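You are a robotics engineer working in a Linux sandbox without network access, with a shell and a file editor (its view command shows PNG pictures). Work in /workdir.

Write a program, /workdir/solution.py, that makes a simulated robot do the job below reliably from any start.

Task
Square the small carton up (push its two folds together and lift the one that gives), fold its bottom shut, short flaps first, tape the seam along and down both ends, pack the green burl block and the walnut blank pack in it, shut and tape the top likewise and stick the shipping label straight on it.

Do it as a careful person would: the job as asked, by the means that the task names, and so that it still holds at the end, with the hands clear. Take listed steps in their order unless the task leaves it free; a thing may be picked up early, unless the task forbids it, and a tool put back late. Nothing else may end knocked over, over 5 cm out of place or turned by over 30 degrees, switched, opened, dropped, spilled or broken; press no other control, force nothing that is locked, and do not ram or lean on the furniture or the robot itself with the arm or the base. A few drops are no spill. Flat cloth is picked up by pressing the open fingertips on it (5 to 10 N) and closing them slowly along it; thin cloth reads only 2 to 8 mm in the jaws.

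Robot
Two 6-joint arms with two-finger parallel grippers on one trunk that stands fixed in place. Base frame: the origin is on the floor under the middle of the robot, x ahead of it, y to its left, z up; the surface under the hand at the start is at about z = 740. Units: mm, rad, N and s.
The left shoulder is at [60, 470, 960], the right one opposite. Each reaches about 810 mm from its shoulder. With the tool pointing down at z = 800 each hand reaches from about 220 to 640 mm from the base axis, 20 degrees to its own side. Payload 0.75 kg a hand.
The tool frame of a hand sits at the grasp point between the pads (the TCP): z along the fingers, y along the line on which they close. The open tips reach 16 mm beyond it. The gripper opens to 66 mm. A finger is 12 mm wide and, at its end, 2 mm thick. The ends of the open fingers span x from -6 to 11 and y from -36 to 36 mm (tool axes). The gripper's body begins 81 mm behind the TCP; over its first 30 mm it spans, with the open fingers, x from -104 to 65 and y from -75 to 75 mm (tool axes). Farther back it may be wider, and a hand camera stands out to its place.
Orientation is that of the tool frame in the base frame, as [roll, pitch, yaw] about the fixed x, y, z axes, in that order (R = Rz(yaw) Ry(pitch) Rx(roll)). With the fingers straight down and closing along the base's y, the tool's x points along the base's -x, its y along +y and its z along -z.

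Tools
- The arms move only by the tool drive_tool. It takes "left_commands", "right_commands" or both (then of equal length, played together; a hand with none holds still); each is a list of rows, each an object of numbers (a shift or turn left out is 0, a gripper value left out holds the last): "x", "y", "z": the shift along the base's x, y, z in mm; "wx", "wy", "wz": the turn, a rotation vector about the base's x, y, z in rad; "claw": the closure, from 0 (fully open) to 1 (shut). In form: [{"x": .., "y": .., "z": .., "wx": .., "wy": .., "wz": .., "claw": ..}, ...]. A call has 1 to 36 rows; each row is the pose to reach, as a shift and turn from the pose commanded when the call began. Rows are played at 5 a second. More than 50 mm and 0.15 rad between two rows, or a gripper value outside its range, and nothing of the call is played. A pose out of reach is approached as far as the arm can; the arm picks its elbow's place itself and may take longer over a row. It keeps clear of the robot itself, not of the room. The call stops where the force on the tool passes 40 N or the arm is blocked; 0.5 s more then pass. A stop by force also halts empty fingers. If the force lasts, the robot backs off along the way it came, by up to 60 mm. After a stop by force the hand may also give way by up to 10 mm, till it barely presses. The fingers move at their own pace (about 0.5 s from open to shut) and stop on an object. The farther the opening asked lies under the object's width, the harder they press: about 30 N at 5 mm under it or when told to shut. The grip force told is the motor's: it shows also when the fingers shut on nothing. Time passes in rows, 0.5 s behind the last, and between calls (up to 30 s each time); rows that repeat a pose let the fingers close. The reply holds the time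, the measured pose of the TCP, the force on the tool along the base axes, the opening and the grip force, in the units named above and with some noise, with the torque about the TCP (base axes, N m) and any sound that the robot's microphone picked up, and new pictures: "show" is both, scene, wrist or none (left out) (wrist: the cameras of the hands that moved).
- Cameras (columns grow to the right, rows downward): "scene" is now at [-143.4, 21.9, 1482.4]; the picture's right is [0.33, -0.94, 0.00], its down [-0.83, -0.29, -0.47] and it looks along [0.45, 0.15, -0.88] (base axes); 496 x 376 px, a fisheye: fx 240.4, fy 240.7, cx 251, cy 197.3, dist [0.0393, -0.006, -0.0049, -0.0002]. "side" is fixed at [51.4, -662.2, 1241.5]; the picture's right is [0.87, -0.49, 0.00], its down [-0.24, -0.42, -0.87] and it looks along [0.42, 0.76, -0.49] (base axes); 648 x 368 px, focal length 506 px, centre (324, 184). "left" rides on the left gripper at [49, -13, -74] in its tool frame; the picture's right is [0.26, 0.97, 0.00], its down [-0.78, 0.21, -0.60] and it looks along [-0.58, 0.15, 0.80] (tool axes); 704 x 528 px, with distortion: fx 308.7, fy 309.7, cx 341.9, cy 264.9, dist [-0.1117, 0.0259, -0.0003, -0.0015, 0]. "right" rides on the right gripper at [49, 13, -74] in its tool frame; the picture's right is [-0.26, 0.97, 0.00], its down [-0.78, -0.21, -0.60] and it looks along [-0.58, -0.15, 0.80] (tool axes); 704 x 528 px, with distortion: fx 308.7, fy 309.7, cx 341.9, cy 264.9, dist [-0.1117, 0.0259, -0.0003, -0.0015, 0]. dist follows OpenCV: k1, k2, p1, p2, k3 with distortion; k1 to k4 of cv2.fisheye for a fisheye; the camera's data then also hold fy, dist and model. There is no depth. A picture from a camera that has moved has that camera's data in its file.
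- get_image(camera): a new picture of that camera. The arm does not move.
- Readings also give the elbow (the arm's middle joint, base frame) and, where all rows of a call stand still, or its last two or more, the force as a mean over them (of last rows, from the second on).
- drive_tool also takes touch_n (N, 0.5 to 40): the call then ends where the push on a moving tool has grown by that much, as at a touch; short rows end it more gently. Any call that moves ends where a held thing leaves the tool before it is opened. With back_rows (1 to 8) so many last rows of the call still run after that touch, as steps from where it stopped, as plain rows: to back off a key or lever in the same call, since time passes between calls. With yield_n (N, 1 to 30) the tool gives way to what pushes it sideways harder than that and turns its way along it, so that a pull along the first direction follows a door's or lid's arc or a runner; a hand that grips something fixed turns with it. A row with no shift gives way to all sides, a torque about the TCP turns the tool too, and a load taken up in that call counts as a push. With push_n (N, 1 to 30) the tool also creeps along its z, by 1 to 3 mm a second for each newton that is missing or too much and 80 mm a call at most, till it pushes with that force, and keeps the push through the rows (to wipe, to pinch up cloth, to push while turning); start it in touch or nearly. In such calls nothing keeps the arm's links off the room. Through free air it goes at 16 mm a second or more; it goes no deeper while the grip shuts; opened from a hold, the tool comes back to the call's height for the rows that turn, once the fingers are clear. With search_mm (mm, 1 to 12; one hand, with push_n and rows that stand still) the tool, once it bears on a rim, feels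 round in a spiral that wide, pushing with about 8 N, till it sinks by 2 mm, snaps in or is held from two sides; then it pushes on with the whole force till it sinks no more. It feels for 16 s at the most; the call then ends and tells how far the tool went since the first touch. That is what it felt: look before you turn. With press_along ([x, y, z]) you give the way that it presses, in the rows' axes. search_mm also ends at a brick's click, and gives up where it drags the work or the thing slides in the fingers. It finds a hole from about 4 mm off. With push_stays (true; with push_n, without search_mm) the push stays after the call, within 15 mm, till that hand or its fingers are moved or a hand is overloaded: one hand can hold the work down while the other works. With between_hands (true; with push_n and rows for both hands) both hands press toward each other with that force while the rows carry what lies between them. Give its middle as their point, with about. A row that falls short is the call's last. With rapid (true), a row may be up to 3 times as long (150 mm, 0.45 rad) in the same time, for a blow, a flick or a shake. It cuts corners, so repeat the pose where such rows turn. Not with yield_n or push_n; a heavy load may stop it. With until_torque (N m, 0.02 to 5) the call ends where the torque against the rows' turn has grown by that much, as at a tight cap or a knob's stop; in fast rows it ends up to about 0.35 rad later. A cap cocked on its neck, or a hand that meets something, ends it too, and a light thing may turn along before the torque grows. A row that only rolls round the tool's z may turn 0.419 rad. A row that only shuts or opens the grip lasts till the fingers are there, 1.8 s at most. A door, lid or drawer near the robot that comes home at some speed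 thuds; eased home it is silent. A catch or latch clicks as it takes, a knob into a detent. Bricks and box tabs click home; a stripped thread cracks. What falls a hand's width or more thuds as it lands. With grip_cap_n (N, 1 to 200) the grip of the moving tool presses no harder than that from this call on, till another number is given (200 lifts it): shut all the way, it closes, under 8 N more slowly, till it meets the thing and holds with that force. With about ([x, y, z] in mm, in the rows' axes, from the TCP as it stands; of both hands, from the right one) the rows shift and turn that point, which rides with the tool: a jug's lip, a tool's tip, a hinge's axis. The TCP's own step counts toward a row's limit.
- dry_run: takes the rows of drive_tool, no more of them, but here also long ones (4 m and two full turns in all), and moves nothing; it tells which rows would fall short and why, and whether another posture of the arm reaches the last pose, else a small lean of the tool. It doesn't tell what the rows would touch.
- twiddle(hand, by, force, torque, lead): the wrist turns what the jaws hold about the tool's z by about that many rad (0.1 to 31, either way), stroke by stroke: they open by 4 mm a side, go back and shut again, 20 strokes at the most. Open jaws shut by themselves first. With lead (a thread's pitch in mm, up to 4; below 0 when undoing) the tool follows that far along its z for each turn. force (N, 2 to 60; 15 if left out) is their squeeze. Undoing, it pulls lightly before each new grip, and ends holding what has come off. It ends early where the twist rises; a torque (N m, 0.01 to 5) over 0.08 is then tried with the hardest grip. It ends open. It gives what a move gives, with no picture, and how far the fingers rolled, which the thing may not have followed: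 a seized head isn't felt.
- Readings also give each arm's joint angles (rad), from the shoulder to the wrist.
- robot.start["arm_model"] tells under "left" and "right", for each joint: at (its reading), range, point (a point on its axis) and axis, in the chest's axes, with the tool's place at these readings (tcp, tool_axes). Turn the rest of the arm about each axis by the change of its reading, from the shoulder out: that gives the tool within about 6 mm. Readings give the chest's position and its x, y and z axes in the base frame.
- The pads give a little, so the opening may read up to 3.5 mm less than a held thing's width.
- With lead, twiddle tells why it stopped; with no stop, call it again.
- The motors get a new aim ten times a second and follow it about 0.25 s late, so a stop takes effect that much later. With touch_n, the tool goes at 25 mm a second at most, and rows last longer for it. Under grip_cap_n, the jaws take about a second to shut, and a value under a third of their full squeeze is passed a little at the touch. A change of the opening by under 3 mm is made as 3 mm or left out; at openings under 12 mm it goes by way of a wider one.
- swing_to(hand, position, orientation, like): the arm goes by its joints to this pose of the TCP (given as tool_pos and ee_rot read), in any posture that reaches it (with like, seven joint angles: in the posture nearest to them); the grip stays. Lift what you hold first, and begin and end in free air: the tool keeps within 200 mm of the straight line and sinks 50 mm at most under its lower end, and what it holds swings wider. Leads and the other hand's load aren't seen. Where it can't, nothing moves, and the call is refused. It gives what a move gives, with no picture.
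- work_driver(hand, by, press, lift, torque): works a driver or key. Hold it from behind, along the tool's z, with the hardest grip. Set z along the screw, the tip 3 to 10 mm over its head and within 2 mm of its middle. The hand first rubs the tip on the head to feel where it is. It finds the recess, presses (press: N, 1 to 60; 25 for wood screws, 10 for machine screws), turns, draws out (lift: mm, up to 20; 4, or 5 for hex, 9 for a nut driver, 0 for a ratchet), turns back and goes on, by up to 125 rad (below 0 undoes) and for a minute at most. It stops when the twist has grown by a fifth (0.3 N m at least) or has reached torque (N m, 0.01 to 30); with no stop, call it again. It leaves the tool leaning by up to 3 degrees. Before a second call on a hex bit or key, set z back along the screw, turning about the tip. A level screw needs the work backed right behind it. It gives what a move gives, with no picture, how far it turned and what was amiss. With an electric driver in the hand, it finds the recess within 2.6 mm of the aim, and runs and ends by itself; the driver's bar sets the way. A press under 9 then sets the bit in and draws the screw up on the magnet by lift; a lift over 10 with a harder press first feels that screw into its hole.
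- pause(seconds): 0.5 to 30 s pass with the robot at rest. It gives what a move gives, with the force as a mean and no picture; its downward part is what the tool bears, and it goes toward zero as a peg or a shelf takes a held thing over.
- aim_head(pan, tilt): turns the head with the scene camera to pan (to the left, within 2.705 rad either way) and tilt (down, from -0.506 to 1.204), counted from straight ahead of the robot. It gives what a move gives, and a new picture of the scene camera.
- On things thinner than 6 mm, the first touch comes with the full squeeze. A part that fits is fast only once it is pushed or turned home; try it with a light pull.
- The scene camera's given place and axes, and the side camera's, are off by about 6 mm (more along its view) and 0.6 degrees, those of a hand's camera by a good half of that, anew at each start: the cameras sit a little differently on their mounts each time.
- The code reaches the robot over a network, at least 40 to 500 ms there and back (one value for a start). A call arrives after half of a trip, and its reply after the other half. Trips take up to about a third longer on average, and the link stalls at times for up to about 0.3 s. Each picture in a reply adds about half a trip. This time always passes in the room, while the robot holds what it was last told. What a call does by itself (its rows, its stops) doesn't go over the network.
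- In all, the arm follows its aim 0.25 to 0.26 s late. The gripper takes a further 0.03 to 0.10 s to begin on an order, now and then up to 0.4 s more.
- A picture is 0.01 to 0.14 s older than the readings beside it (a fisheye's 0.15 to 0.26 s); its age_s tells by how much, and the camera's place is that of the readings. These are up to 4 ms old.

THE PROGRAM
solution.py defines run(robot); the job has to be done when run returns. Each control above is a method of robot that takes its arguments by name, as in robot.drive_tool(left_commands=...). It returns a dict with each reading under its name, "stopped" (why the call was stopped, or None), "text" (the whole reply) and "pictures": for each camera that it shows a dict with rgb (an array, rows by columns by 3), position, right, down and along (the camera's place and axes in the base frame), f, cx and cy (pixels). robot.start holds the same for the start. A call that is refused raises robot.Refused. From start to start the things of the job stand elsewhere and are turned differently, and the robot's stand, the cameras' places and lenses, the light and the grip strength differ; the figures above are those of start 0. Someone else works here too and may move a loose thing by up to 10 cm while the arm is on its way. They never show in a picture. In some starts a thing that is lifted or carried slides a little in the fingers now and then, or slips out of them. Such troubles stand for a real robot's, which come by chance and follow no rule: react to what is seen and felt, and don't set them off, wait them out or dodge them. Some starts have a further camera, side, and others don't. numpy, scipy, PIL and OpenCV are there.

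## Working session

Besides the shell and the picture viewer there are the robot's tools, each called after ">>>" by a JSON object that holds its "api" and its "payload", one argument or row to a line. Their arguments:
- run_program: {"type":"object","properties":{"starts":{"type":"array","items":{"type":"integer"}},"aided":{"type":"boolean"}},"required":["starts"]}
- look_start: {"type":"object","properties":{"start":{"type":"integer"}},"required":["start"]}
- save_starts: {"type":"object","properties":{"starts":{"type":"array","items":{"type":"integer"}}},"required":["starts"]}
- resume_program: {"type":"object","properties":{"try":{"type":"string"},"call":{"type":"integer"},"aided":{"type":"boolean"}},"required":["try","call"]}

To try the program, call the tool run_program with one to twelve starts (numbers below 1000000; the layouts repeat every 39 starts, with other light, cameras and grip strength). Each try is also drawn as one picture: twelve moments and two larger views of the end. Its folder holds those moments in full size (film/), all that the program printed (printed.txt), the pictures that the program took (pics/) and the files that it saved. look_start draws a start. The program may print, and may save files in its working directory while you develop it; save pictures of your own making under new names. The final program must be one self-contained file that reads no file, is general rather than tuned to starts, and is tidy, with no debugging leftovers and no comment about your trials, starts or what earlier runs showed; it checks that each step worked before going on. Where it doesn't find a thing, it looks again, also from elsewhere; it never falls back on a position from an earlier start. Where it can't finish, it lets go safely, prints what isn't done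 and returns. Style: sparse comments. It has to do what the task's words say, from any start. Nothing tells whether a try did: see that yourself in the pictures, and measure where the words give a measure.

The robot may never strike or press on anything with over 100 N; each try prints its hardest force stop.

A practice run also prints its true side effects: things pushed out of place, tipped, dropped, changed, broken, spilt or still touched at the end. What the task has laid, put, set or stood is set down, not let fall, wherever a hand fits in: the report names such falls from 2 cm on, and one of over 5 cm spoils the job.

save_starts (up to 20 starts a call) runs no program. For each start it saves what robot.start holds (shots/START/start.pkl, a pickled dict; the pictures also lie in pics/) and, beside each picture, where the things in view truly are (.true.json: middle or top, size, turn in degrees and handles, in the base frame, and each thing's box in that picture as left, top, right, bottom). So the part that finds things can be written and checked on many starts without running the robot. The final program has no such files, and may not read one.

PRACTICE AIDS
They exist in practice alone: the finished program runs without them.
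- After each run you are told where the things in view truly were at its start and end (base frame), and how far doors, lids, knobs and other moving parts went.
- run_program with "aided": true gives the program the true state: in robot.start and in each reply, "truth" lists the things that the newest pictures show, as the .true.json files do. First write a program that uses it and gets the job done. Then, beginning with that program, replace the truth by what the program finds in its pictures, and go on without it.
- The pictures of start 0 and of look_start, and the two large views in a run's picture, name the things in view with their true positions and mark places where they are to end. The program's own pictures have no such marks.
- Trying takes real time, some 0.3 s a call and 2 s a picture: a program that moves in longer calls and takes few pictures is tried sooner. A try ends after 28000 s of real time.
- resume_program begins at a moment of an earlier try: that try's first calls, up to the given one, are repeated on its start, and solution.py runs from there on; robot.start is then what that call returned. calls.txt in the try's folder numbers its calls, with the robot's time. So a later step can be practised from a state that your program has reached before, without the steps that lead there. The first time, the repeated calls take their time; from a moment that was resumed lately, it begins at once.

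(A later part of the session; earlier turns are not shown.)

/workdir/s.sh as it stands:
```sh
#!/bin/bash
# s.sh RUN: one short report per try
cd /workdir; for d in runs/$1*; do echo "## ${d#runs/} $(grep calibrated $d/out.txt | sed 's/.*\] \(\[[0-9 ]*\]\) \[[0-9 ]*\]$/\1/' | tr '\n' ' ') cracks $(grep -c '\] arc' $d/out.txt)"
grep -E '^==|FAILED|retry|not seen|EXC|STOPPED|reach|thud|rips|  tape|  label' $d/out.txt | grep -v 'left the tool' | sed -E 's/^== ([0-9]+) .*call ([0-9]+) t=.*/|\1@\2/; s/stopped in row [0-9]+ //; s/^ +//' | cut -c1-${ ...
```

>>> {"api": "run_program", "payload": {
  "starts": [1,9,12,14,20,22,27,29,32],
  "aided": true
}}

```text
start 1: the program ran to its end; ended at 1201 s after 537 calls; force stops 0; side effects: none; picture: runs/083_start1/film.png
truly, at the start (base frame, mm): small carton middle [395.0, -135.0, 742.0], turned -90.0 degrees; green burl block middle [335.0, 65.0, 757.0], turned -4.0 degrees; small carton inside top [350.0, -135.0, 818.0], turned -90.0 degrees; walnut blank pack middle [363.0, 146.0, 751.0], turned -14.0 degrees; shipping label middle [505.0, 140.0, 815.0], turned -90.0 degrees; label feeder middle [531.0, 140.0, 777.0], turned -90.0 degrees; maple pen blank middle [347.0, 315.0, 785.0], turned -90.0 degrees; small carton left bottom flap middle [310.0, -100.0, 748.0], turned to 0.0 degrees (shut 90.0, open 0.0); small carton front bottom flap middle [306.0, -135.0, 742.0], turned to 0.0 degrees (shut 90.0, open 0.0); maple pen blank middle [347.0, 360.0, 785.0], turned -90.0 degrees; small carton left wall middle [395.0, -100.0, 748.0], turned to 2.0 degrees (shut 90.0, open 0.0); blue sealing ring middle [281.0, 331.0, 767.0], turned -90.0 degrees; small carton back bottom flap middle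 [306.0, -285.0, 751.0], turned to 0.0 degrees (shut 90.0, open 0.0); small carton back wall middle [395.0, -285.0, 751.0], turned to 178.0 degrees (shut 90.0, open 0.0); small carton left top flap middle [480.0, -100.0, 748.0], turned to 0.0 degrees (shut 90.0, open 0.0); maple pen blank middle [347.0, 405.0, 785.0], turned -90.0 degrees
truly, at the end (base frame, mm): small carton middle [322.0, -156.0, 792.0], turned 147.0 degrees; green burl block middle [361.0, -89.0, 760.0], turned -123.0 degrees; small carton inside top [364.0, -92.0, 748.0], turned 147.0 degrees; walnut blank pack middle [366.0, -85.0, 788.0], turned -123.0 degrees; shipping label middle [343.0, -114.0, 845.0], turned -123.0 degrees; maple pen blank middle [347.0, 405.0, 785.0], turned -90.0 degrees; maple pen blank middle [347.0, 360.0, 785.0], turned -90.0 degrees; maple pen blank middle [347.0, 315.0, 785.0], turned -90.0 degrees; black dial gauge middle [347.0, 550.0, 787.0], turned -90.0 degrees; inlet valve middle [342.0, 492.0, 774.0], turned -90.0 degrees; fittings board middle [315.0, 440.0, 755.0], turned -90.0 degrees; red tape gun middle [428.0, -541.0, 769.0], turned 5.0 degrees; small carton front top flap middle [343.0, -124.0, 843.0], turned to 90.3 degrees (shut 90.0, open 0.0); small carton left top flap middle [423.0, -132.0, 839.0], turned to 90.4 degrees (shut 90.0, open 0.0); chamber lid middle [512.0, 480.0, 760.0], turned -90.0 degrees; small carton left wall middle [456.0, -152.0, 792.0], turned to 88.1 degrees (shut 90.0, open 0.0)
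truly, parts that move: small carton left bottom flap turns from 90 (shut) to 0 (open) degrees: 0 at the start, 0 to 142.5 on the way, 89.7 at the end; small carton front bottom flap turns from 90 (shut) to 0 (open) degrees: 0 at the start, -0.7 to 90.3 on the way, 90 at the end; small carton left wall turns from 90 (shut) to 0 (open) degrees: 2 at the start, 2 to 135 on the way, 88.1 at the end; small carton back bottom flap turns from 90 (shut) to 0 (open) degrees: 0 at the start, -5.6 to 90 on the way, 90 at the end; small carton back wall turns from 90 (shut) to 0 (open) degrees: 178 at the start, 45 to 178 on the way, 91.9 at the end; small carton left top flap turns from 90 (shut) to 0 (open) degrees: 0 at the start, 0 to 147 on the way, 90.4 at the end; small carton front top flap turns from 90 (shut) to 0 (open) degrees: 0 at the start, -72.5 to 90.5 on the way, 90.3 at the end; small carton back top flap turns from 90 (shut) to 0 (open) degrees: 0 at the start, -36 to 90.4 on the way, 90.3 at the end

start 9: the program ran to its end; ended at 289 s after 127 calls; force stops 0; side effects: none; picture: runs/083_start9/film.png
truly, at the start (base frame, mm): small carton middle [465.0, -133.0, 742.0], turned -106.0 degrees; green burl block middle [395.0, 119.0, 757.0], turned -73.0 degrees; small carton inside top [422.0, -121.0, 818.0], turned -106.0 degrees; walnut blank pack middle [518.0, 152.0, 751.0], turned -67.0 degrees; shipping label middle [635.0, 156.0, 815.0], turned -78.0 degrees; small carton back bottom flap middle [339.0, -254.0, 751.0], turned to 0.0 degrees (shut 90.0, open 0.0); small carton front bottom flap middle [380.0, -110.0, 742.0], turned to 0.0 degrees (shut 90.0, open 0.0); small carton left bottom flap middle [393.0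, -77.0, 748.0], turned to 0.0 degrees (shut 90.0, open 0.0); small carton back wall middle [425.0, -278.0, 751.0], turned to 178.0 degrees (shut 90.0, open 0.0); small carton left wall middle [475.0, -100.0, 748.0], turned to 2.0 degrees (shut 90.0, open 0.0); small carton right bottom flap middle [334.0, -289.0, 744.0], turned to -0.0 degrees (shut 90.0, open 0.0); small carton back top flap middle [510.0, -302.0, 751.0], turned to 0.0 degrees (shut 90.0, open 0.0); small carton front top flap middle [551.0, -157.0, 742.0], turned to 0.0 degrees (shut 90.0, open 0.0); small carton left top flap middle [556.0, -122.0, 748.0], turned to 0.0 degrees (shut 90.0, open 0.0); maple pen blank middle [447.0, 365.0, 785.0], turned -90.0 degrees; blue sealing ring middle [381.0, 381.0, 767.0], turned -90.0 degrees
truly, at the end (base frame, mm): small carton middle [415.0, -220.0, 742.0], turned -92.0 degrees; green burl block middle [517.0, 151.0, 779.0], turned -67.0 degrees; small carton inside top [371.0, -219.0, 819.0], turned -92.0 degrees; walnut blank pack middle [518.0, 152.0, 751.0], turned -67.0 degrees; shipping label middle [635.0, 156.0, 815.0], turned -78.0 degrees; small carton back bottom flap middle [322.0, -367.0, 751.0], turned to 0.0 degrees (shut 90.0, open 0.0); small carton right bottom flap middle [325.0, -402.0, 744.0], turned to -0.0 degrees (shut 90.0, open 0.0); maple pen blank middle [447.0, 410.0, 785.0], turned -90.0 degrees; maple pen blank middle [447.0, 455.0, 785.0], turned -90.0 degrees; maple pen blank middle [447.0, 365.0, 785.0], turned -90.0 degrees; small carton back wall middle [411.0, -370.0, 751.0], turned to 178.0 degrees (shut 90.0, open 0.0); fittings board middle [415.0, 490.0, 755.0], turned -90.0 degrees; inlet valve middle [442.0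, 542.0, 774.0], turned -90.0 degrees; black dial gauge middle [447.0, 600.0, 787.0], turned -90.0 degrees; small carton front bottom flap middle [326.0, -217.0, 742.0], turned to -0.0 degrees (shut 90.0, open 0.0); small carton back top flap middle [500.0, -372.0, 751.0], turned to 0.0 degrees (shut 90.0, open 0.0)
truly, parts that move: small carton back bottom flap turns from 90 (shut) to 0 (open) degrees: 0 at the start, 0 to 0 on the way, 0 at the end; small carton front bottom flap turns from 90 (shut) to 0 (open) degrees: 0 at the start, -0.1 to 0 on the way, -0 at the end; small carton left bottom flap turns from 90 (shut) to 0 (open) degrees: 0 at the start, 0 to 0.5 on the way, 0.4 at the end; small carton back wall turns from 90 (shut) to 0 (open) degrees: 178 at the start, 178 to 178 on the way, 178 at the end; small carton left wall turns from 90 (shut) to 0 (open) degrees: 2 at the start, 2 to 2 on the way, 2 at the end; small carton right bottom flap turns from 90 (shut) to 0 (open) degrees: -0 at the start, -0 to -0 on the way, -0 at the end; small carton back top flap turns from 90 (shut) to 0 (open) degrees: 0 at the start, 0 to 0 on the way, 0 at the end; small carton front top flap turns from 90 (shut) to 0 (open) degrees: 0 at the start, 0 to 0 on the way, 0 at the end

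start 12: the program ran to its end; ended at 629 s after 299 calls; force stops 2, the hardest at 44 N; side effects: none; picture: runs/083_start12/film.png
truly, at the start (base frame, mm): small carton middle [465.0, -68.0, 742.0], turned -110.0 degrees; green burl block middle [364.0, 123.0, 757.0], turned -167.0 degrees; small carton inside top [423.0, -52.0, 818.0], turned -110.0 degrees; walnut blank pack middle [335.0, 215.0, 751.0], turned 4.0 degrees; shipping label middle [505.0, 190.0, 815.0], turned -90.0 degrees; small carton back bottom flap middle [329.0, -177.0, 751.0], turned to 0.0 degrees (shut 90.0, open 0.0); small carton front bottom flap middle [382.0, -37.0, 742.0], turned to 0.0 degrees (shut 90.0, open 0.0); small carton left bottom flap middle [397.0, -5.0, 748.0], turned to 0.0 degrees (shut 90.0, open 0.0); small carton right bottom flap middle [321.0, -211.0, 744.0], turned to -0.0 degrees (shut 90.0, open 0.0); small carton back wall middle [413.0, -208.0, 751.0], turned to 178.0 degrees (shut 90.0, open 0.0); small carton left wall middle [477.0, -35.0, 748.0], turned to 2.0 degrees (shut 90.0, open 0.0); small carton back top flap middle [496.0, -239.0, 751.0], turned to 0.0 degrees (shut 90.0, open 0.0); small carton front top flap middle [548.0, -99.0, 742.0], turned to 0.0 degrees (shut 90.0, open 0.0); small carton left top flap middle [557.0, -64.0, 748.0], turned to 0.0 degrees (shut 90.0, open 0.0); maple pen blank middle [347.0, 365.0, 785.0], turned -90.0 degrees; label feeder middle [531.0, 190.0, 777.0], turned -90.0 degrees
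truly, at the end (base frame, mm): small carton middle [462.0, -267.0, 866.0], turned -2.0 degrees; green burl block middle [335.0, 212.0, 779.0], turned 3.0 degrees; small carton inside top [465.0, -190.0, 911.0], turned -2.0 degrees; walnut blank pack middle [335.0, 215.0, 751.0], turned 4.0 degrees; shipping label middle [505.0, 190.0, 815.0], turned -90.0 degrees; maple pen blank middle [347.0, 410.0, 785.0], turned -90.0 degrees; maple pen blank middle [347.0, 455.0, 785.0], turned -90.0 degrees; maple pen blank middle [347.0, 365.0, 785.0], turned -90.0 degrees; small carton left bottom flap middle [394.0, -188.0, 913.0], turned to 90.2 degrees (shut 90.0, open 0.0); small carton front bottom flap middle [464.0, -229.0, 917.0], turned to 90.3 degrees (shut 90.0, open 0.0); small carton left wall middle [356.0, -186.0, 866.0], turned to 88.4 degrees (shut 90.0, open 0.0); inlet valve middle [342.0, 542.0, 774.0], turned -90.0 degrees; fittings board middle [315.0, 490.0, 755.0], turned -90.0 degrees; black dial gauge middle [347.0, 600.0, 787.0], turned -90.0 degrees; small carton back bottom flap middle [471.0, -152.0, 917.0], turned to 90.3 degrees (shut 90.0, open 0.0); small carton right bottom flap middle [541.0, -193.0, 913.0], turned to 90.2 degrees (shut 90.0, open 0.0)
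truly, parts that move: small carton back bottom flap turns from 90 (shut) to 0 (open) degrees: 0 at the start, -1.5 to 90.4 on the way, 90.3 at the end; small carton front bottom flap turns from 90 (shut) to 0 (open) degrees: 0 at the start, -1.4 to 90.5 on the way, 90.3 at the end; small carton left bottom flap turns from 90 (shut) to 0 (open) degrees: 0 at the start, 0 to 144 on the way, 90.2 at the end; small carton right bottom flap turns from 90 (shut) to 0 (open) degrees: -0 at the start, -0 to 145.4 on the way, 90.2 at the end; small carton back wall turns from 90 (shut) to 0 (open) degrees: 178 at the start, 45 to 178 on the way, 91.6 at the end; small carton left wall turns from 90 (shut) to 0 (open) degrees: 2 at the start, 2 to 135 on the way, 88.4 at the end; small carton back top flap turns from 90 (shut) to 0 (open) degrees: 0 at the start, -4.1 to 7.4 on the way, -1.1 at the end; small carton front top flap turns from 90 (shut) to 0 (open) degrees: 0 at the start, -4.6 to 6 on the way, 1.7 at the end

start 14: the program ran to its end; ended at 824 s after 343 calls; force stops 7, the hardest at 54 N; side effects: none; picture: runs/083_start14/film.png
truly, at the start (base frame, mm): small carton middle [455.0, -50.0, 742.0], turned -66.0 degrees; green burl block middle [326.0, 163.0, 757.0], turned -74.0 degrees; small carton inside top [414.0, -68.0, 818.0], turned -66.0 degrees; walnut blank pack middle [487.0, 288.0, 751.0], turned -105.0 degrees; shipping label middle [575.0, 227.0, 815.0], turned -88.0 degrees; small carton left bottom flap middle [363.0, -53.0, 748.0], turned to 0.0 degrees (shut 90.0, open 0.0); small carton front bottom flap middle [374.0, -86.0, 742.0], turned to 0.0 degrees (shut 90.0, open 0.0); small carton left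 wall middle [441.0, -18.0, 748.0], turned to 2.0 degrees (shut 90.0, open 0.0); maple pen blank middle [397.0, 415.0, 785.0], turned -90.0 degrees; small carton left top flap middle [518.0, 17.0, 748.0], turned to 0.0 degrees (shut 90.0, open 0.0); blue sealing ring middle [331.0, 431.0, 767.0], turned -90.0 degrees; label feeder middle [601.0, 228.0, 777.0], turned -88.0 degrees; small carton back bottom flap middle [435.0, -223.0, 751.0], turned to 0.0 degrees (shut 90.0, open 0.0); maple pen blank middle [397.0, 460.0, 785.0], turned -90.0 degrees; small carton front top flap middle [536.0, -14.0, 742.0], turned to 0.0 degrees (shut 90.0, open 0.0); small carton back wall middle [516.0, -187.0, 751.0], turned to 178.0 degrees (shut 90.0, open 0.0)
truly, at the end (base frame, mm): small carton middle [313.0, -260.0, 866.0], turned -19.0 degrees; green burl block middle [326.0, 163.0, 757.0], turned -74.0 degrees; small carton inside top [338.0, -187.0, 911.0], turned -19.0 degrees; walnut blank pack middle [487.0, 288.0, 751.0], turned -105.0 degrees; shipping label middle [575.0, 227.0, 815.0], turned -88.0 degrees; small carton front bottom flap middle [325.0, -224.0, 917.0], turned to 90.3 degrees (shut 90.0, open 0.0); small carton left bottom flap middle [270.0, -165.0, 913.0], turned to 90.0 degrees (shut 90.0, open 0.0); small carton right bottom flap middle [410.0, -211.0, 913.0], turned to 90.0 degrees (shut 90.0, open 0.0); maple pen blank middle [397.0, 415.0, 785.0], turned -90.0 degrees; maple pen blank middle [397.0, 460.0, 785.0], turned -90.0 degrees; small carton back bottom flap middle [355.0, -152.0, 917.0], turned to 90.2 degrees (shut 90.0, open 0.0); maple pen blank middle [397.0, 505.0, 785.0], turned -90.0 degrees; small carton left wall middle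 [234.0, -152.0, 866.0], turned to 88.0 degrees (shut 90.0, open 0.0); small carton right wall middle [446.0, -224.0, 866.0], turned to 88.0 degrees (shut 90.0, open 0.0); small carton front top flap middle [315.0, -255.0, 778.0], turned to 7.1 degrees (shut 90.0, open 0.0); fittings board middle [365.0, 540.0, 755.0], turned -90.0 degrees
truly, parts that move: small carton left bottom flap turns from 90 (shut) to 0 (open) degrees: 0 at the start, 0 to 144 on the way, 90 at the end; small carton front bottom flap turns from 90 (shut) to 0 (open) degrees: 0 at the start, -3.5 to 90.4 on the way, 90.3 at the end; small carton left wall turns from 90 (shut) to 0 (open) degrees: 2 at the start, 2 to 135 on the way, 88 at the end; small carton left top flap turns from 90 (shut) to 0 (open) degrees: 0 at the start, 0 to 0 on the way, -0 at the end; small carton back bottom flap turns from 90 (shut) to 0 (open) degrees: 0 at the start, -2.6 to 90.4 on the way, 90.2 at the end; small carton front top flap turns from 90 (shut) to 0 (open) degrees: 0 at the start, -5.2 to 15 on the way, 7.1 at the end; small carton back wall turns from 90 (shut) to 0 (open) degrees: 178 at the start, 45 to 178 on the way, 92 at the end; small carton back top flap turns from 90 (shut) to 0 (open) degrees: 0 at the start, -4.3 to 8.4 on the way, 0.1 at the end

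start 20: the program ran to its end; ended at 1334 s after 689 calls; force stops 2, the hardest at 40 N; side effects: none; picture: runs/083_start20/film.png
truly, at the start (base frame, mm): small carton middle [322.0, -3.0, 742.0], turned -88.0 degrees; green burl block middle [311.0, 202.0, 757.0], turned 121.0 degrees; small carton inside top [277.0, -4.0, 818.0], turned -88.0 degrees; walnut blank pack middle [335.0, 360.0, 751.0], turned 14.0 degrees; shipping label middle [522.0, 292.0, 815.0], turned -86.0 degrees; maple pen blank middle [347.0, 465.0, 785.0], turned -90.0 degrees; label feeder middle [548.0, 294.0, 777.0], turned -86.0 degrees; small carton back wall middle [326.0, -152.0, 751.0], turned to 178.0 degrees (shut 90.0, open 0.0); small carton left wall middle [320.0, 32.0, 748.0], turned to 2.0 degrees (shut 90.0, open 0.0); small carton front top flap middle [410.0, 0.0, 742.0], turned to 0.0 degrees (shut 90.0, open 0.0); small carton left top flap middle [405.0, 35.0, 748.0], turned to 0.0 degrees (shut 90.0, open 0.0); small carton back top flap middle [415.0, -150.0, 751.0], turned to 0.0 degrees (shut 90.0, open 0.0); maple pen blank middle [347.0, 510.0, 785.0], turned -90.0 degrees; blue sealing ring middle [281.0, 481.0, 767.0], turned -90.0 degrees; small carton front bottom flap middle [233.0, -5.0, 742.0], turned to 0.0 degrees (shut 90.0, open 0.0); small carton left bottom flap middle [236.0, 30.0, 748.0], turned to 0.0 degrees (shut 90.0, open 0.0)
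truly, at the end (base frame, mm): small carton middle [336.0, -157.0, 866.0], turned -24.0 degrees; green burl block middle [311.0, 212.0, 757.0], turned 123.0 degrees; small carton inside top [367.0, -86.0, 911.0], turned -24.0 degrees; walnut blank pack middle [335.0, 360.0, 751.0], turned 14.0 degrees; shipping label middle [522.0, 292.0, 815.0], turned -86.0 degrees; maple pen blank middle [347.0, 465.0, 785.0], turned -90.0 degrees; blue sealing ring middle [281.0, 481.0, 767.0], turned -90.0 degrees; maple pen blank middle [347.0, 510.0, 785.0], turned -90.0 degrees; blue sealing ring middle [281.0, 537.0, 767.0], turned -90.0 degrees; maple pen blank middle [347.0, 555.0, 785.0], turned -90.0 degrees; small carton front bottom flap middle [351.0, -122.0, 917.0], turned to 90.3 degrees (shut 90.0, open 0.0); wide steel washer middle [281.0, 593.0, 767.0], turned -90.0 degrees; push-in hose tail middle [347.0, 598.0, 769.0], turned -90.0 degrees; fittings board middle [315.0, 590.0, 755.0], turned -90.0 degrees; wide steel washer middle [281.0, 649.0, 767.0], turned -90.0 degrees; inlet valve middle [342.0, 642.0, 774.0], turned -90.0 degrees
truly, parts that move: small carton back wall turns from 90 (shut) to 0 (open) degrees: 178 at the start, 45 to 178 on the way, 89.3 at the end; small carton left wall turns from 90 (shut) to 0 (open) degrees: 2 at the start, 2 to 135 on the way, 90.7 at the end; small carton front top flap turns from 90 (shut) to 0 (open) degrees: 0 at the start, -5.4 to 4.3 on the way, 0.5 at the end; small carton left top flap turns from 90 (shut) to 0 (open) degrees: 0 at the start, 0 to 0 on the way, 0 at the end; small carton back top flap turns from 90 (shut) to 0 (open) degrees: 0 at the start, -3.5 to 7.5 on the way, 0.4 at the end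; small carton front bottom flap turns from 90 (shut) to 0 (open) degrees: 0 at the start, -1 to 90.4 on the way, 90.3 at the end; small carton left bottom flap turns from 90 (shut) to 0 (open) degrees: 0 at the start, 0 to 142.9 on the way, 90 at the end; small carton back bottom flap turns from 90 (shut) to 0 (open) degrees: 0 at the start, -0.5 to 90.4 on the way, 90.3 at the end

start 22: the program ran to its end; ended at 950 s after 392 calls; force stops 13, the hardest at 54 N; side effects: none; picture: runs/083_start22/film.png
truly, at the start (base frame, mm): small carton middle [474.0, -217.0, 742.0], turned -130.0 degrees; green burl block middle [403.0, 56.0, 757.0], turned -77.0 degrees; small carton inside top [440.0, -188.0, 818.0], turned -130.0 degrees; walnut blank pack middle [362.0, 178.0, 751.0], turned -159.0 degrees; shipping label middle [494.0, 61.0, 815.0], turned -92.0 degrees; label feeder middle [520.0, 60.0, 777.0], turned -92.0 degrees; maple pen blank middle [347.0, 265.0, 785.0], turned -90.0 degrees; small carton back bottom flap middle [310.0, -275.0, 751.0], turned to 0.0 degrees (shut 90.0, open 0.0); small carton front bottom flap middle [406.0, -160.0, 742.0], turned to 0.0 degrees (shut 90.0, open 0.0); small carton left bottom flap middle [431.0, -135.0, 748.0], turned to 0.0 degrees (shut 90.0, open 0.0); small carton back wall middle [378.0, -332.0, 751.0], turned to 178.0 degrees (shut 90.0, open 0.0); small carton left wall middle [497.0, -190.0, 748.0], turned to 2.0 degrees (shut 90.0, open 0.0); small carton right bottom flap middle [290.0, -304.0, 744.0], turned to -0.0 degrees (shut 90.0, open 0.0); small carton right wall middle [355.0, -359.0, 744.0], turned to 2.0 degrees (shut 90.0, open 0.0); blue sealing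 ring middle [281.0, 281.0, 767.0], turned -90.0 degrees; maple pen blank middle [347.0, 310.0, 785.0], turned -90.0 degrees
truly, at the end (base frame, mm): small carton middle [321.0, -193.0, 866.0], turned -24.0 degrees; green burl block middle [360.0, 177.0, 779.0], turned -159.0 degrees; small carton inside top [352.0, -123.0, 911.0], turned -24.0 degrees; walnut blank pack middle [362.0, 178.0, 751.0], turned -159.0 degrees; shipping label middle [404.0, 95.0, 741.0], turned -107.0 degrees; black dial gauge middle [347.0, 500.0, 787.0], turned -90.0 degrees; small carton front bottom flap middle [336.0, -158.0, 917.0], turned to 90.3 degrees (shut 90.0, open 0.0); maple pen blank middle [347.0, 355.0, 785.0], turned -90.0 degrees; inlet valve middle [342.0, 442.0, 774.0], turned -90.0 degrees; maple pen blank middle [347.0, 310.0, 785.0], turned -90.0 degrees; fittings board middle [315.0, 390.0, 755.0], turned -90.0 degrees; maple pen blank middle [347.0, 265.0, 785.0], turned -90.0 degrees; small carton right bottom flap middle [422.0, -152.0, 912.0], turned to 91.3 degrees (shut 90.0, open 0.0); small carton left bottom flap middle [286.0, -95.0, 913.0], turned to 90.7 degrees (shut 90.0, open 0.0); small carton right wall middle [456.0, -168.0, 866.0], turned to 88.4 degrees (shut 90.0, open 0.0); small carton back bottom flap middle [371.0, -89.0, 917.0], turned to 90.4 degrees (shut 90.0, open 0.0)
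truly, parts that move: small carton back bottom flap turns from 90 (shut) to 0 (open) degrees: 0 at the start, 0 to 90.4 on the way, 90.4 at the end; small carton front bottom flap turns from 90 (shut) to 0 (open) degrees: 0 at the start, -0.9 to 90.5 on the way, 90.3 at the end; small carton left bottom flap turns from 90 (shut) to 0 (open) degrees: 0 at the start, 0 to 143.4 on the way, 90.7 at the end; small carton back wall turns from 90 (shut) to 0 (open) degrees: 178 at the start, 45 to 178 on the way, 91.6 at the end; small carton left wall turns from 90 (shut) to 0 (open) degrees: 2 at the start, 2 to 135 on the way, 88.4 at the end; small carton right bottom flap turns from 90 (shut) to 0 (open) degrees: -0 at the start, -0 to 145.3 on the way, 91.3 at the end; small carton right wall turns from 90 (shut) to 0 (open) degrees: 2 at the start, 2 to 135 on the way, 88.4 at the end; small carton left top flap turns from 90 (shut) to 0 (open) degrees: 0 at the start, 0 to 3 on the way, 1.2 at the end

start 27: the program ran to its end; ended at 902 s after 370 calls; force stops 0; side effects: none; picture: runs/083_start27/film.png
truly, at the start (base frame, mm): small carton middle [442.0, -94.0, 742.0], turned -116.0 degrees; green burl block middle [369.0, 130.0, 757.0], turned -177.0 degrees; small carton inside top [402.0, -74.0, 818.0], turned -116.0 degrees; walnut blank pack middle [388.0, 264.0, 751.0], turned -40.0 degrees; shipping label middle [527.0, 123.0, 815.0], turned -61.0 degrees; small carton left bottom flap middle [381.0, -25.0, 748.0], turned to 0.0 degrees (shut 90.0, open 0.0); label feeder middle [550.0, 136.0, 777.0], turned -61.0 degrees; small carton front bottom flap middle [362.0, -55.0, 742.0], turned to 0.0 degrees (shut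 90.0, open 0.0); maple pen blank middle [347.0, 365.0, 785.0], turned -90.0 degrees; small carton back bottom flap middle [296.0, -189.0, 751.0], turned to 0.0 degrees (shut 90.0, open 0.0); small carton left wall middle [458.0, -63.0, 748.0], turned to 2.0 degrees (shut 90.0, open 0.0); blue sealing ring middle [281.0, 381.0, 767.0], turned -90.0 degrees; small carton right bottom flap middle [284.0, -222.0, 744.0], turned to -0.0 degrees (shut 90.0, open 0.0); maple pen blank middle [347.0, 410.0, 785.0], turned -90.0 degrees; small carton back wall middle [375.0, -228.0, 751.0], turned to 178.0 degrees (shut 90.0, open 0.0); blue sealing ring middle [281.0, 437.0, 767.0], turned -90.0 degrees
truly, at the end (base frame, mm): small carton middle [314.0, -244.0, 742.0], turned -77.0 degrees; green burl block middle [369.0, 130.0, 757.0], turned -177.0 degrees; small carton inside top [271.0, -254.0, 818.0], turned -77.0 degrees; walnut blank pack middle [388.0, 264.0, 751.0], turned -40.0 degrees; shipping label middle [527.0, 123.0, 815.0], turned -61.0 degrees; maple pen blank middle [347.0, 410.0, 785.0], turned -90.0 degrees; maple pen blank middle [347.0, 455.0, 785.0], turned -90.0 degrees; maple pen blank middle [347.0, 365.0, 785.0], turned -90.0 degrees; blue sealing ring middle [281.0, 381.0, 767.0], turned -90.0 degrees; small carton back bottom flap middle [263.0, -411.0, 751.0], turned to 0.0 degrees (shut 90.0, open 0.0); inlet valve middle [342.0, 542.0, 774.0], turned -90.0 degrees; small carton right bottom flap middle [274.0, -444.0, 744.0], turned to -0.0 degrees (shut 90.0, open 0.0); fittings board middle [315.0, 490.0, 755.0], turned -90.0 degrees; black dial gauge middle [347.0, 600.0, 787.0], turned -90.0 degrees; small carton back wall middle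 [349.0, -390.0, 751.0], turned to 178.0 degrees (shut 90.0, open 0.0); small carton back top flap middle [435.0, -369.0, 751.0], turned to 0.0 degrees (shut 90.0, open 0.0)
truly, parts that move: small carton left bottom flap turns from 90 (shut) to 0 (open) degrees: 0 at the start, 0 to 0.3 on the way, 0.2 at the end; small carton front bottom flap turns from 90 (shut) to 0 (open) degrees: 0 at the start, 0 to 0 on the way, 0 at the end; small carton back bottom flap turns from 90 (shut) to 0 (open) degrees: 0 at the start, 0 to 0 on the way, 0 at the end; small carton left wall turns from 90 (shut) to 0 (open) degrees: 2 at the start, 2 to 2 on the way, 2 at the end; small carton right bottom flap turns from 90 (shut) to 0 (open) degrees: -0 at the start, -0 to -0 on the way, -0 at the end; small carton back wall turns from 90 (shut) to 0 (open) degrees: 178 at the start, 178 to 178 on the way, 178 at the end; small carton left top flap turns from 90 (shut) to 0 (open) degrees: 0 at the start, 0 to 0.4 on the way, 0.3 at the end; small carton front top flap turns from 90 (shut) to 0 (open) degrees: 0 at the start, 0 to 0 on the way, 0 at the end

start 29: the program ran to its end; ended at 699 s after 280 calls; force stops 3, the hardest at 44 N; side effects: none; picture: runs/083_start29/film.png
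truly, at the start (base frame, mm): small carton middle [403.0, -51.0, 742.0], turned -85.0 degrees; green burl block middle [364.0, 122.0, 757.0], turned -173.0 degrees; small carton inside top [359.0, -54.0, 818.0], turned -85.0 degrees; walnut blank pack middle [393.0, 247.0, 751.0], turned -29.0 degrees; shipping label middle [555.0, 140.0, 815.0], turned -96.0 degrees; small carton front bottom flap middle [315.0, -58.0, 742.0], turned to 0.0 degrees (shut 90.0, open 0.0); small carton left bottom flap middle [316.0, -23.0, 748.0], turned to 0.0 degrees (shut 90.0, open 0.0); small carton left wall middle [401.0, -16.0, 748.0], turned to 2.0 degrees (shut 90.0, open 0.0); small carton back bottom flap middle [327.0, -207.0, 751.0], turned to 0.0 degrees (shut 90.0, open 0.0); small carton back wall middle [416.0, -200.0, 751.0], turned to 178.0 degrees (shut 90.0, open 0.0); small carton left top flap middle [485.0, -9.0, 748.0], turned to 0.0 degrees (shut 90.0, open 0.0); small carton right bottom flap middle [334.0, -242.0, 744.0], turned to -0.0 degrees (shut 90.0, open 0.0); small carton front top flap middle [492.0, -44.0, 742.0], turned to 0.0 degrees (shut 90.0, open 0.0); small carton back top flap middle [504.0, -193.0, 751.0], turned to 0.0 degrees (shut 90.0, open 0.0); maple pen blank middle [397.0, 365.0, 785.0], turned -90.0 degrees; blue sealing ring middle [331.0, 381.0, 767.0], turned -90.0 degrees
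truly, at the end (base frame, mm): small carton middle [495.0, -153.0, 854.0], turned 56.0 degrees; green burl block middle [364.0, 122.0, 757.0], turned -173.0 degrees; small carton inside top [501.0, -64.0, 850.0], turned 56.0 degrees; walnut blank pack middle [393.0, 247.0, 751.0], turned -29.0 degrees; shipping label middle [555.0, 140.0, 815.0], turned -96.0 degrees; maple pen blank middle [397.0, 410.0, 785.0], turned -90.0 degrees; maple pen blank middle [397.0, 455.0, 785.0], turned -90.0 degrees; maple pen blank middle [397.0, 365.0, 785.0], turned -90.0 degrees; fittings board middle [365.0, 490.0, 755.0], turned -90.0 degrees; inlet valve middle [392.0, 542.0, 774.0], turned -90.0 degrees; black dial gauge middle [397.0, 600.0, 787.0], turned -90.0 degrees; red tape gun middle [477.0, -603.0, 769.0], turned -125.0 degrees; small carton front top flap middle [569.0, -202.0, 854.0], turned to 1.1 degrees (shut 90.0, open 0.0)
truly, parts that move: small carton front bottom flap turns from 90 (shut) to 0 (open) degrees: 0 at the start, -1.6 to 90.4 on the way, 90.2 at the end; small carton left bottom flap turns from 90 (shut) to 0 (open) degrees: 0 at the start, 0 to 144 on the way, 89.9 at the end; small carton left wall turns from 90 (shut) to 0 (open) degrees: 2 at the start, 2 to 135 on the way, 87.4 at the end; small carton back bottom flap turns from 90 (shut) to 0 (open) degrees: 0 at the start, -0.7 to 90.3 on the way, 90.2 at the end; small carton back wall turns from 90 (shut) to 0 (open) degrees: 178 at the start, 45 to 178 on the way, 92.6 at the end; small carton left top flap turns from 90 (shut) to 0 (open) degrees: 0 at the start, 0 to 2.6 on the way, 1.3 at the end; small carton right bottom flap turns from 90 (shut) to 0 (open) degrees: -0 at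 the start, -0 to 145.7 on the way, 89.9 at the end; small carton front top flap turns from 90 (shut) to 0 (open) degrees: 0 at the start, -10 to 6.6 on the way, 1.1 at the end

start 32: the program ran to its end; ended at 655 s after 268 calls; force stops 1, the hardest at 41 N; side effects: none; picture: runs/083_start32/film.png
truly, at the start (base frame, mm): small carton middle [417.0, -20.0, 742.0], turned -84.0 degrees; green burl block middle [390.0, 190.0, 757.0], turned -5.0 degrees; small carton inside top [373.0, -24.0, 818.0], turned -84.0 degrees; walnut blank pack middle [404.0, 340.0, 751.0], turned 96.0 degrees; shipping label middle [584.0, 305.0, 815.0], turned -118.0 degrees; small carton front bottom flap middle [329.0, -29.0, 742.0], turned to 0.0 degrees (shut 90.0, open 0.0); small carton left bottom flap middle [329.0, 6.0, 748.0], turned to 0.0 degrees (shut 90.0, open 0.0); small carton back bottom flap middle [345.0, -178.0, 751.0], turned to 0.0 degrees (shut 90.0, open 0.0); small carton left wall middle [413.0, 15.0, 748.0], turned to 2.0 degrees (shut 90.0, open 0.0); maple pen blank middle [397.0, 465.0, 785.0], turned -90.0 degrees; small carton back wall middle [433.0, -169.0, 751.0], turned to 178.0 degrees (shut 90.0, open 0.0); maple pen blank middle [397.0, 510.0, 785.0], turned -90.0 degrees; label feeder middle [607.0, 292.0, 777.0], turned -118.0 degrees; blue sealing ring middle [331.0, 481.0, 767.0], turned -90.0 degrees; small carton left top flap middle [498.0, 24.0, 748.0], turned to 0.0 degrees (shut 90.0, open 0.0); small carton front top flap middle [505.0, -10.0, 742.0], turned to 0.0 degrees (shut 90.0, open 0.0)
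truly, at the end (base frame, mm): small carton middle [315.0, -238.0, 866.0], turned -21.0 degrees; green burl block middle [390.0, 190.0, 757.0], turned -5.0 degrees; small carton inside top [343.0, -166.0, 911.0], turned -21.0 degrees; walnut blank pack middle [404.0, 340.0, 751.0], turned 96.0 degrees; shipping label middle [584.0, 305.0, 815.0], turned -118.0 degrees; small carton front bottom flap middle [329.0, -202.0, 917.0], turned to 90.3 degrees (shut 90.0, open 0.0); small carton left bottom flap middle [275.0, -140.0, 913.0], turned to 90.9 degrees (shut 90.0, open 0.0); blue sealing ring middle [331.0, 481.0, 767.0], turned -90.0 degrees; maple pen blank middle [397.0, 465.0, 785.0], turned -90.0 degrees; maple pen blank middle [397.0, 510.0, 785.0], turned -90.0 degrees; blue sealing ring middle [331.0, 537.0, 767.0], turned -90.0 degrees; small carton back bottom flap middle [360.0, -131.0, 917.0], turned to 90.4 degrees (shut 90.0, open 0.0); maple pen blank middle [397.0, 555.0, 785.0], turned -90.0 degrees; small carton right wall middle [448.0, -208.0, 866.0], turned to 88.7 degrees (shut 90.0, open 0.0); small carton front top flap middle [315.0, -237.0, 778.0], turned to 1.6 degrees (shut 90.0, open 0.0); small carton left wall middle [240.0, -126.0, 866.0], turned to 88.7 degrees (shut 90.0, open 0.0)
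truly, parts that move: small carton front bottom flap turns from 90 (shut) to 0 (open) degrees: 0 at the start, -1.4 to 90.6 on the way, 90.3 at the end; small carton left bottom flap turns from 90 (shut) to 0 (open) degrees: 0 at the start, 0 to 143.8 on the way, 90.9 at the end; small carton back bottom flap turns from 90 (shut) to 0 (open) degrees: 0 at the start, -1.5 to 90.5 on the way, 90.4 at the end; small carton left wall turns from 90 (shut) to 0 (open) degrees: 2 at the start, 2 to 135 on the way, 88.7 at the end; small carton back wall turns from 90 (shut) to 0 (open) degrees: 178 at the start, 45 to 178 on the way, 91.3 at the end; small carton left top flap turns from 90 (shut) to 0 (open) degrees: 0 at the start, 0 to 0 on the way, 0 at the end; small carton front top flap turns from 90 (shut) to 0 (open) degrees: 0 at the start, -4.3 to 5.3 on the way, 1.6 at the end; small carton back top flap turns from 90 (shut) to 0 (open) degrees: 0 at the start, -3.3 to 7.4 on the way, 1 at the end
```

```bash
cd /workdir; ./s.sh 083
```

```text
## 083_start1 [37 25 41 35 47] [58 55 61 39 54]  cracks 3
|0@2 |1@33 |2@62 FAILED: the walls won't stand square |3@245 |4@253 |5@286 rips [2, 3, 1] tape 1.00 1.00 1.00 |6@350 |7@359 |8@406 |9@427 rips [2, 3, 1] the carton not seen at once tape 1.00 1.00 1.00 |10@493 label [-2 0] 0.0 |11@524 == END t=1201 ottom [362 -91 -33 88 -2 90 90 90 90] 

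## 083_start12 [29 31 34 28 54] [53 45 45 28 48]  cracks 2
|0@2 |1@33 |2@62 |3@138 |4@146 |5@175 rips [2, 3, 1] tape 1.00 1.00 1.00 |6@242 [248] STOPPED (right hand): the force on the tool passed its limit FAILED: (right hand): the force on the tool passed its limit at 44 N (the readings are from after the stop); t [262] STOPPED (left hand): the force on the tool passed its limit  FAILED: (left hand): the force on the tool passed its limit at 40 N (the readings are from after the stop); th |7@270 FAILED: the left hand can't reach [476. -48. 970.] FAILED: the left hand can't reach [475. -48. 970.] EXC Failed("the left hand can't reach [475. -48. 970.]") [('attempt', 1679), ('pack', 2044), ('spread_flaps',  

## 083_start14 [30 31 35 44 37] [33 53 35 46 55]  cracks 2
|0@2 |1@33 |2@46 |3@162 |4@170 |5@201 rips [2, 4, 1] tape 0.92 1.00 1.00 |6@267 [273] STOPPED (right hand): the force on the tool passed its limit FAILED: (right hand): the force on the tool passed its limit at 41 N (the readings are from after the stop); t [286] STOPPED (right hand): the force on the tool passed its limit  FAILED: (right hand): the force on the tool passed its limit at 40 N (the readings are from after the stop); t |7@294 [296] STOPPED (right hand): the force on the tool passed its limit FAILED: (right hand): the force on the tool passed its limit at 53 N (the readings are from after the stop); t [306] STOPPED (right hand): the force on the tool passed its limit FAILED: (right hand): the force on the tool passed its limit at 54 N (the readings are from after the stop); t [316] STOPPED (right hand): the force on the tool passed its limit FAILED: (right hand): the force on the tool passed its limit at 52 N (the readings are from after the stop); t [326] STOPPED (right hand): the force on the tool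 passed its limit FAILED: (right hand): the force on the tool passed its 

## 083_start20 [32 23 27 23 27] [42 34 34 24 27]  cracks 1
|0@2 |1@33 |2@46 [49] left hand out of reach, approached as far as the arm can: row 2 (row 2: the arm would meet the robot's bo [50] left hand out of reach, approached as far as the arm can: row 1 (row 1: the arm would meet the robot's bo [51] left hand out of reach, approached as far as the arm can: row 1 (row 1: the arm would meet the robot's bo [52] left hand out of reach, approached as far as the arm can: row 1 (row 1: the arm would meet the robot's bo [53] left hand out of reach, approached as far as the arm can: row 1 (row 1: the arm would meet the robot's bo [54] left hand out of reach, approached as far as the arm can: row 1 (row 1: the arm would meet the robot's bo [55] left hand out of reach, approached as far as the arm can: row 1 (row 1: the arm would meet the robot's bo [56] left hand out of reach, approached as far as the arm can: row 1 (row 1: the arm would meet the robot's bo [62] STOPPED (left hand): the force on the tool passed its limit a FAILED: (left hand): the force on the tool passed its limit at 40 N (the readings are from after the stop); th the carton not se

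## 083_start22 [25 33 32 19 38] [52 48 55 20 28]  cracks 1
|0@2 |1@34 [39] STOPPED (left hand): the force on the tool passed its limit a retry: (left hand): the force on the tool passed its limit at 48 N (the readings are from after the stop); the [46] STOPPED (left hand): the force on the tool passed its limit a retry: (left hand): the force on the tool passed its limit at 47 N (the readings are from after the stop); the [53] STOPPED (left hand): the force on the tool passed its limit a retry: (left hand): the force on the tool passed its limit at 53 N (the readings are from after the stop); the [60] STOPPED (left hand): the force on the tool passed its limit a retry: (left hand): the force on the tool passed its limit at 54 N (the readings are from after the stop); the FAILED: (left hand): the force on the tool passed its limit at 54 N (the readings are from after the stop); th [74] STOPPED (left hand): the force on the tool passed its limit a retry: (left hand): the force on the tool passed its limit at 46 N (the readings are from after the stop); the [81] STOPPED (left hand): the force on the tool passed its limit a retry: (left hand): t

## 083_start27 [28 30 33 23 44] [57 54 57 31 47]  cracks 1
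|0@2 |1@33 |2@46 [51] left hand out of reach, approached as far as the arm can: row 15 (row 15: the arm would meet the robot's  [52] left hand out of reach, approached as far as the arm can: row 1 (row 1: the arm would meet the robot's bo the flat carton not seen at once the carton not seen at once FAILED: the carton can't be seen the carton not seen at once FAILED: the carton can't be seen the carton not seen at once FAILED: the carton can't be seen the carton not seen at once FAILED: the walls won't stand square the carton not seen at once FAILED: the walls won't stand square EXC Failed("the walls won't stand square") [('run', 2246), ('attempt', 1684), ('attempt', 1679), ('square_up', 

## 083_start29 [39 38 36 46 56] [63 53 59 29 57]  cracks 1
|0@2 |1@33 |2@46 [52] STOPPED (left hand): the force on the tool passed its limit  FAILED: (left hand): the force on the tool passed its limit at 43 N (the readings are from after the stop); th |3@108 |4@116 |5@145 rips [2, 5, 1] tape 0.83 1.00 1.00 |6@209 |7@224 [227] STOPPED (right hand): the force on the tool passed its limit  FAILED: (right hand): the force on the tool passed its limit at 44 N (the readings are from after the stop); t [243] STOPPED (right hand): the force on the tool passed its limit  FAILED: (right hand): the force on the tool passed its limit at 40 N (the readings are from after the stop); t the carton not seen at once FAILED: the carton can't be seen the carton not seen at once FAILED: the carton can't be seen the carton not seen at once FAILED: the carton can't be seen EXC Failed("the carton can't be seen") [('attempt', 1684), ('attempt', 1679), ('pack', 2042), ('see', 1728), ( 

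## 083_start32 [37 33 48 38 42] [57 52 58 32 50]  cracks 1
|0@2 |1@33 |2@46 |3@95 |4@103 |5@132 rips [2, 3, 1] [189] heard: thud tape 1.00 1.00 1.00 |6@199 [205] STOPPED (right hand): the force on the tool passed its limit FAILED: (right hand): the force on the tool passed its limit at 41 N (the readings are from after the stop); t |7@213 FAILED: the flap isn't in the hand EXC Failed("the flap isn't in the hand") [('attempt', 1684), ('attempt', 1679), ('pack', 2054), ('take_flap',  

## 083_start9 [32 31 35 31 52] [56 64 64 31 52]  cracks 0
|0@2 |1@33 a block not seen at once FAILED: a block can't be seen |2@70 FAILED: the left hand can't reach [421. -87. 739.] FAILED: the left hand can't reach [422. -87. 739.] FAILED: the left hand can't reach [421. -87. 739.] EXC Failed("the left hand can't reach [421. -87. 739.]") [('square_up', 1875), ('crack_open', 1133), ('go', 41 
```

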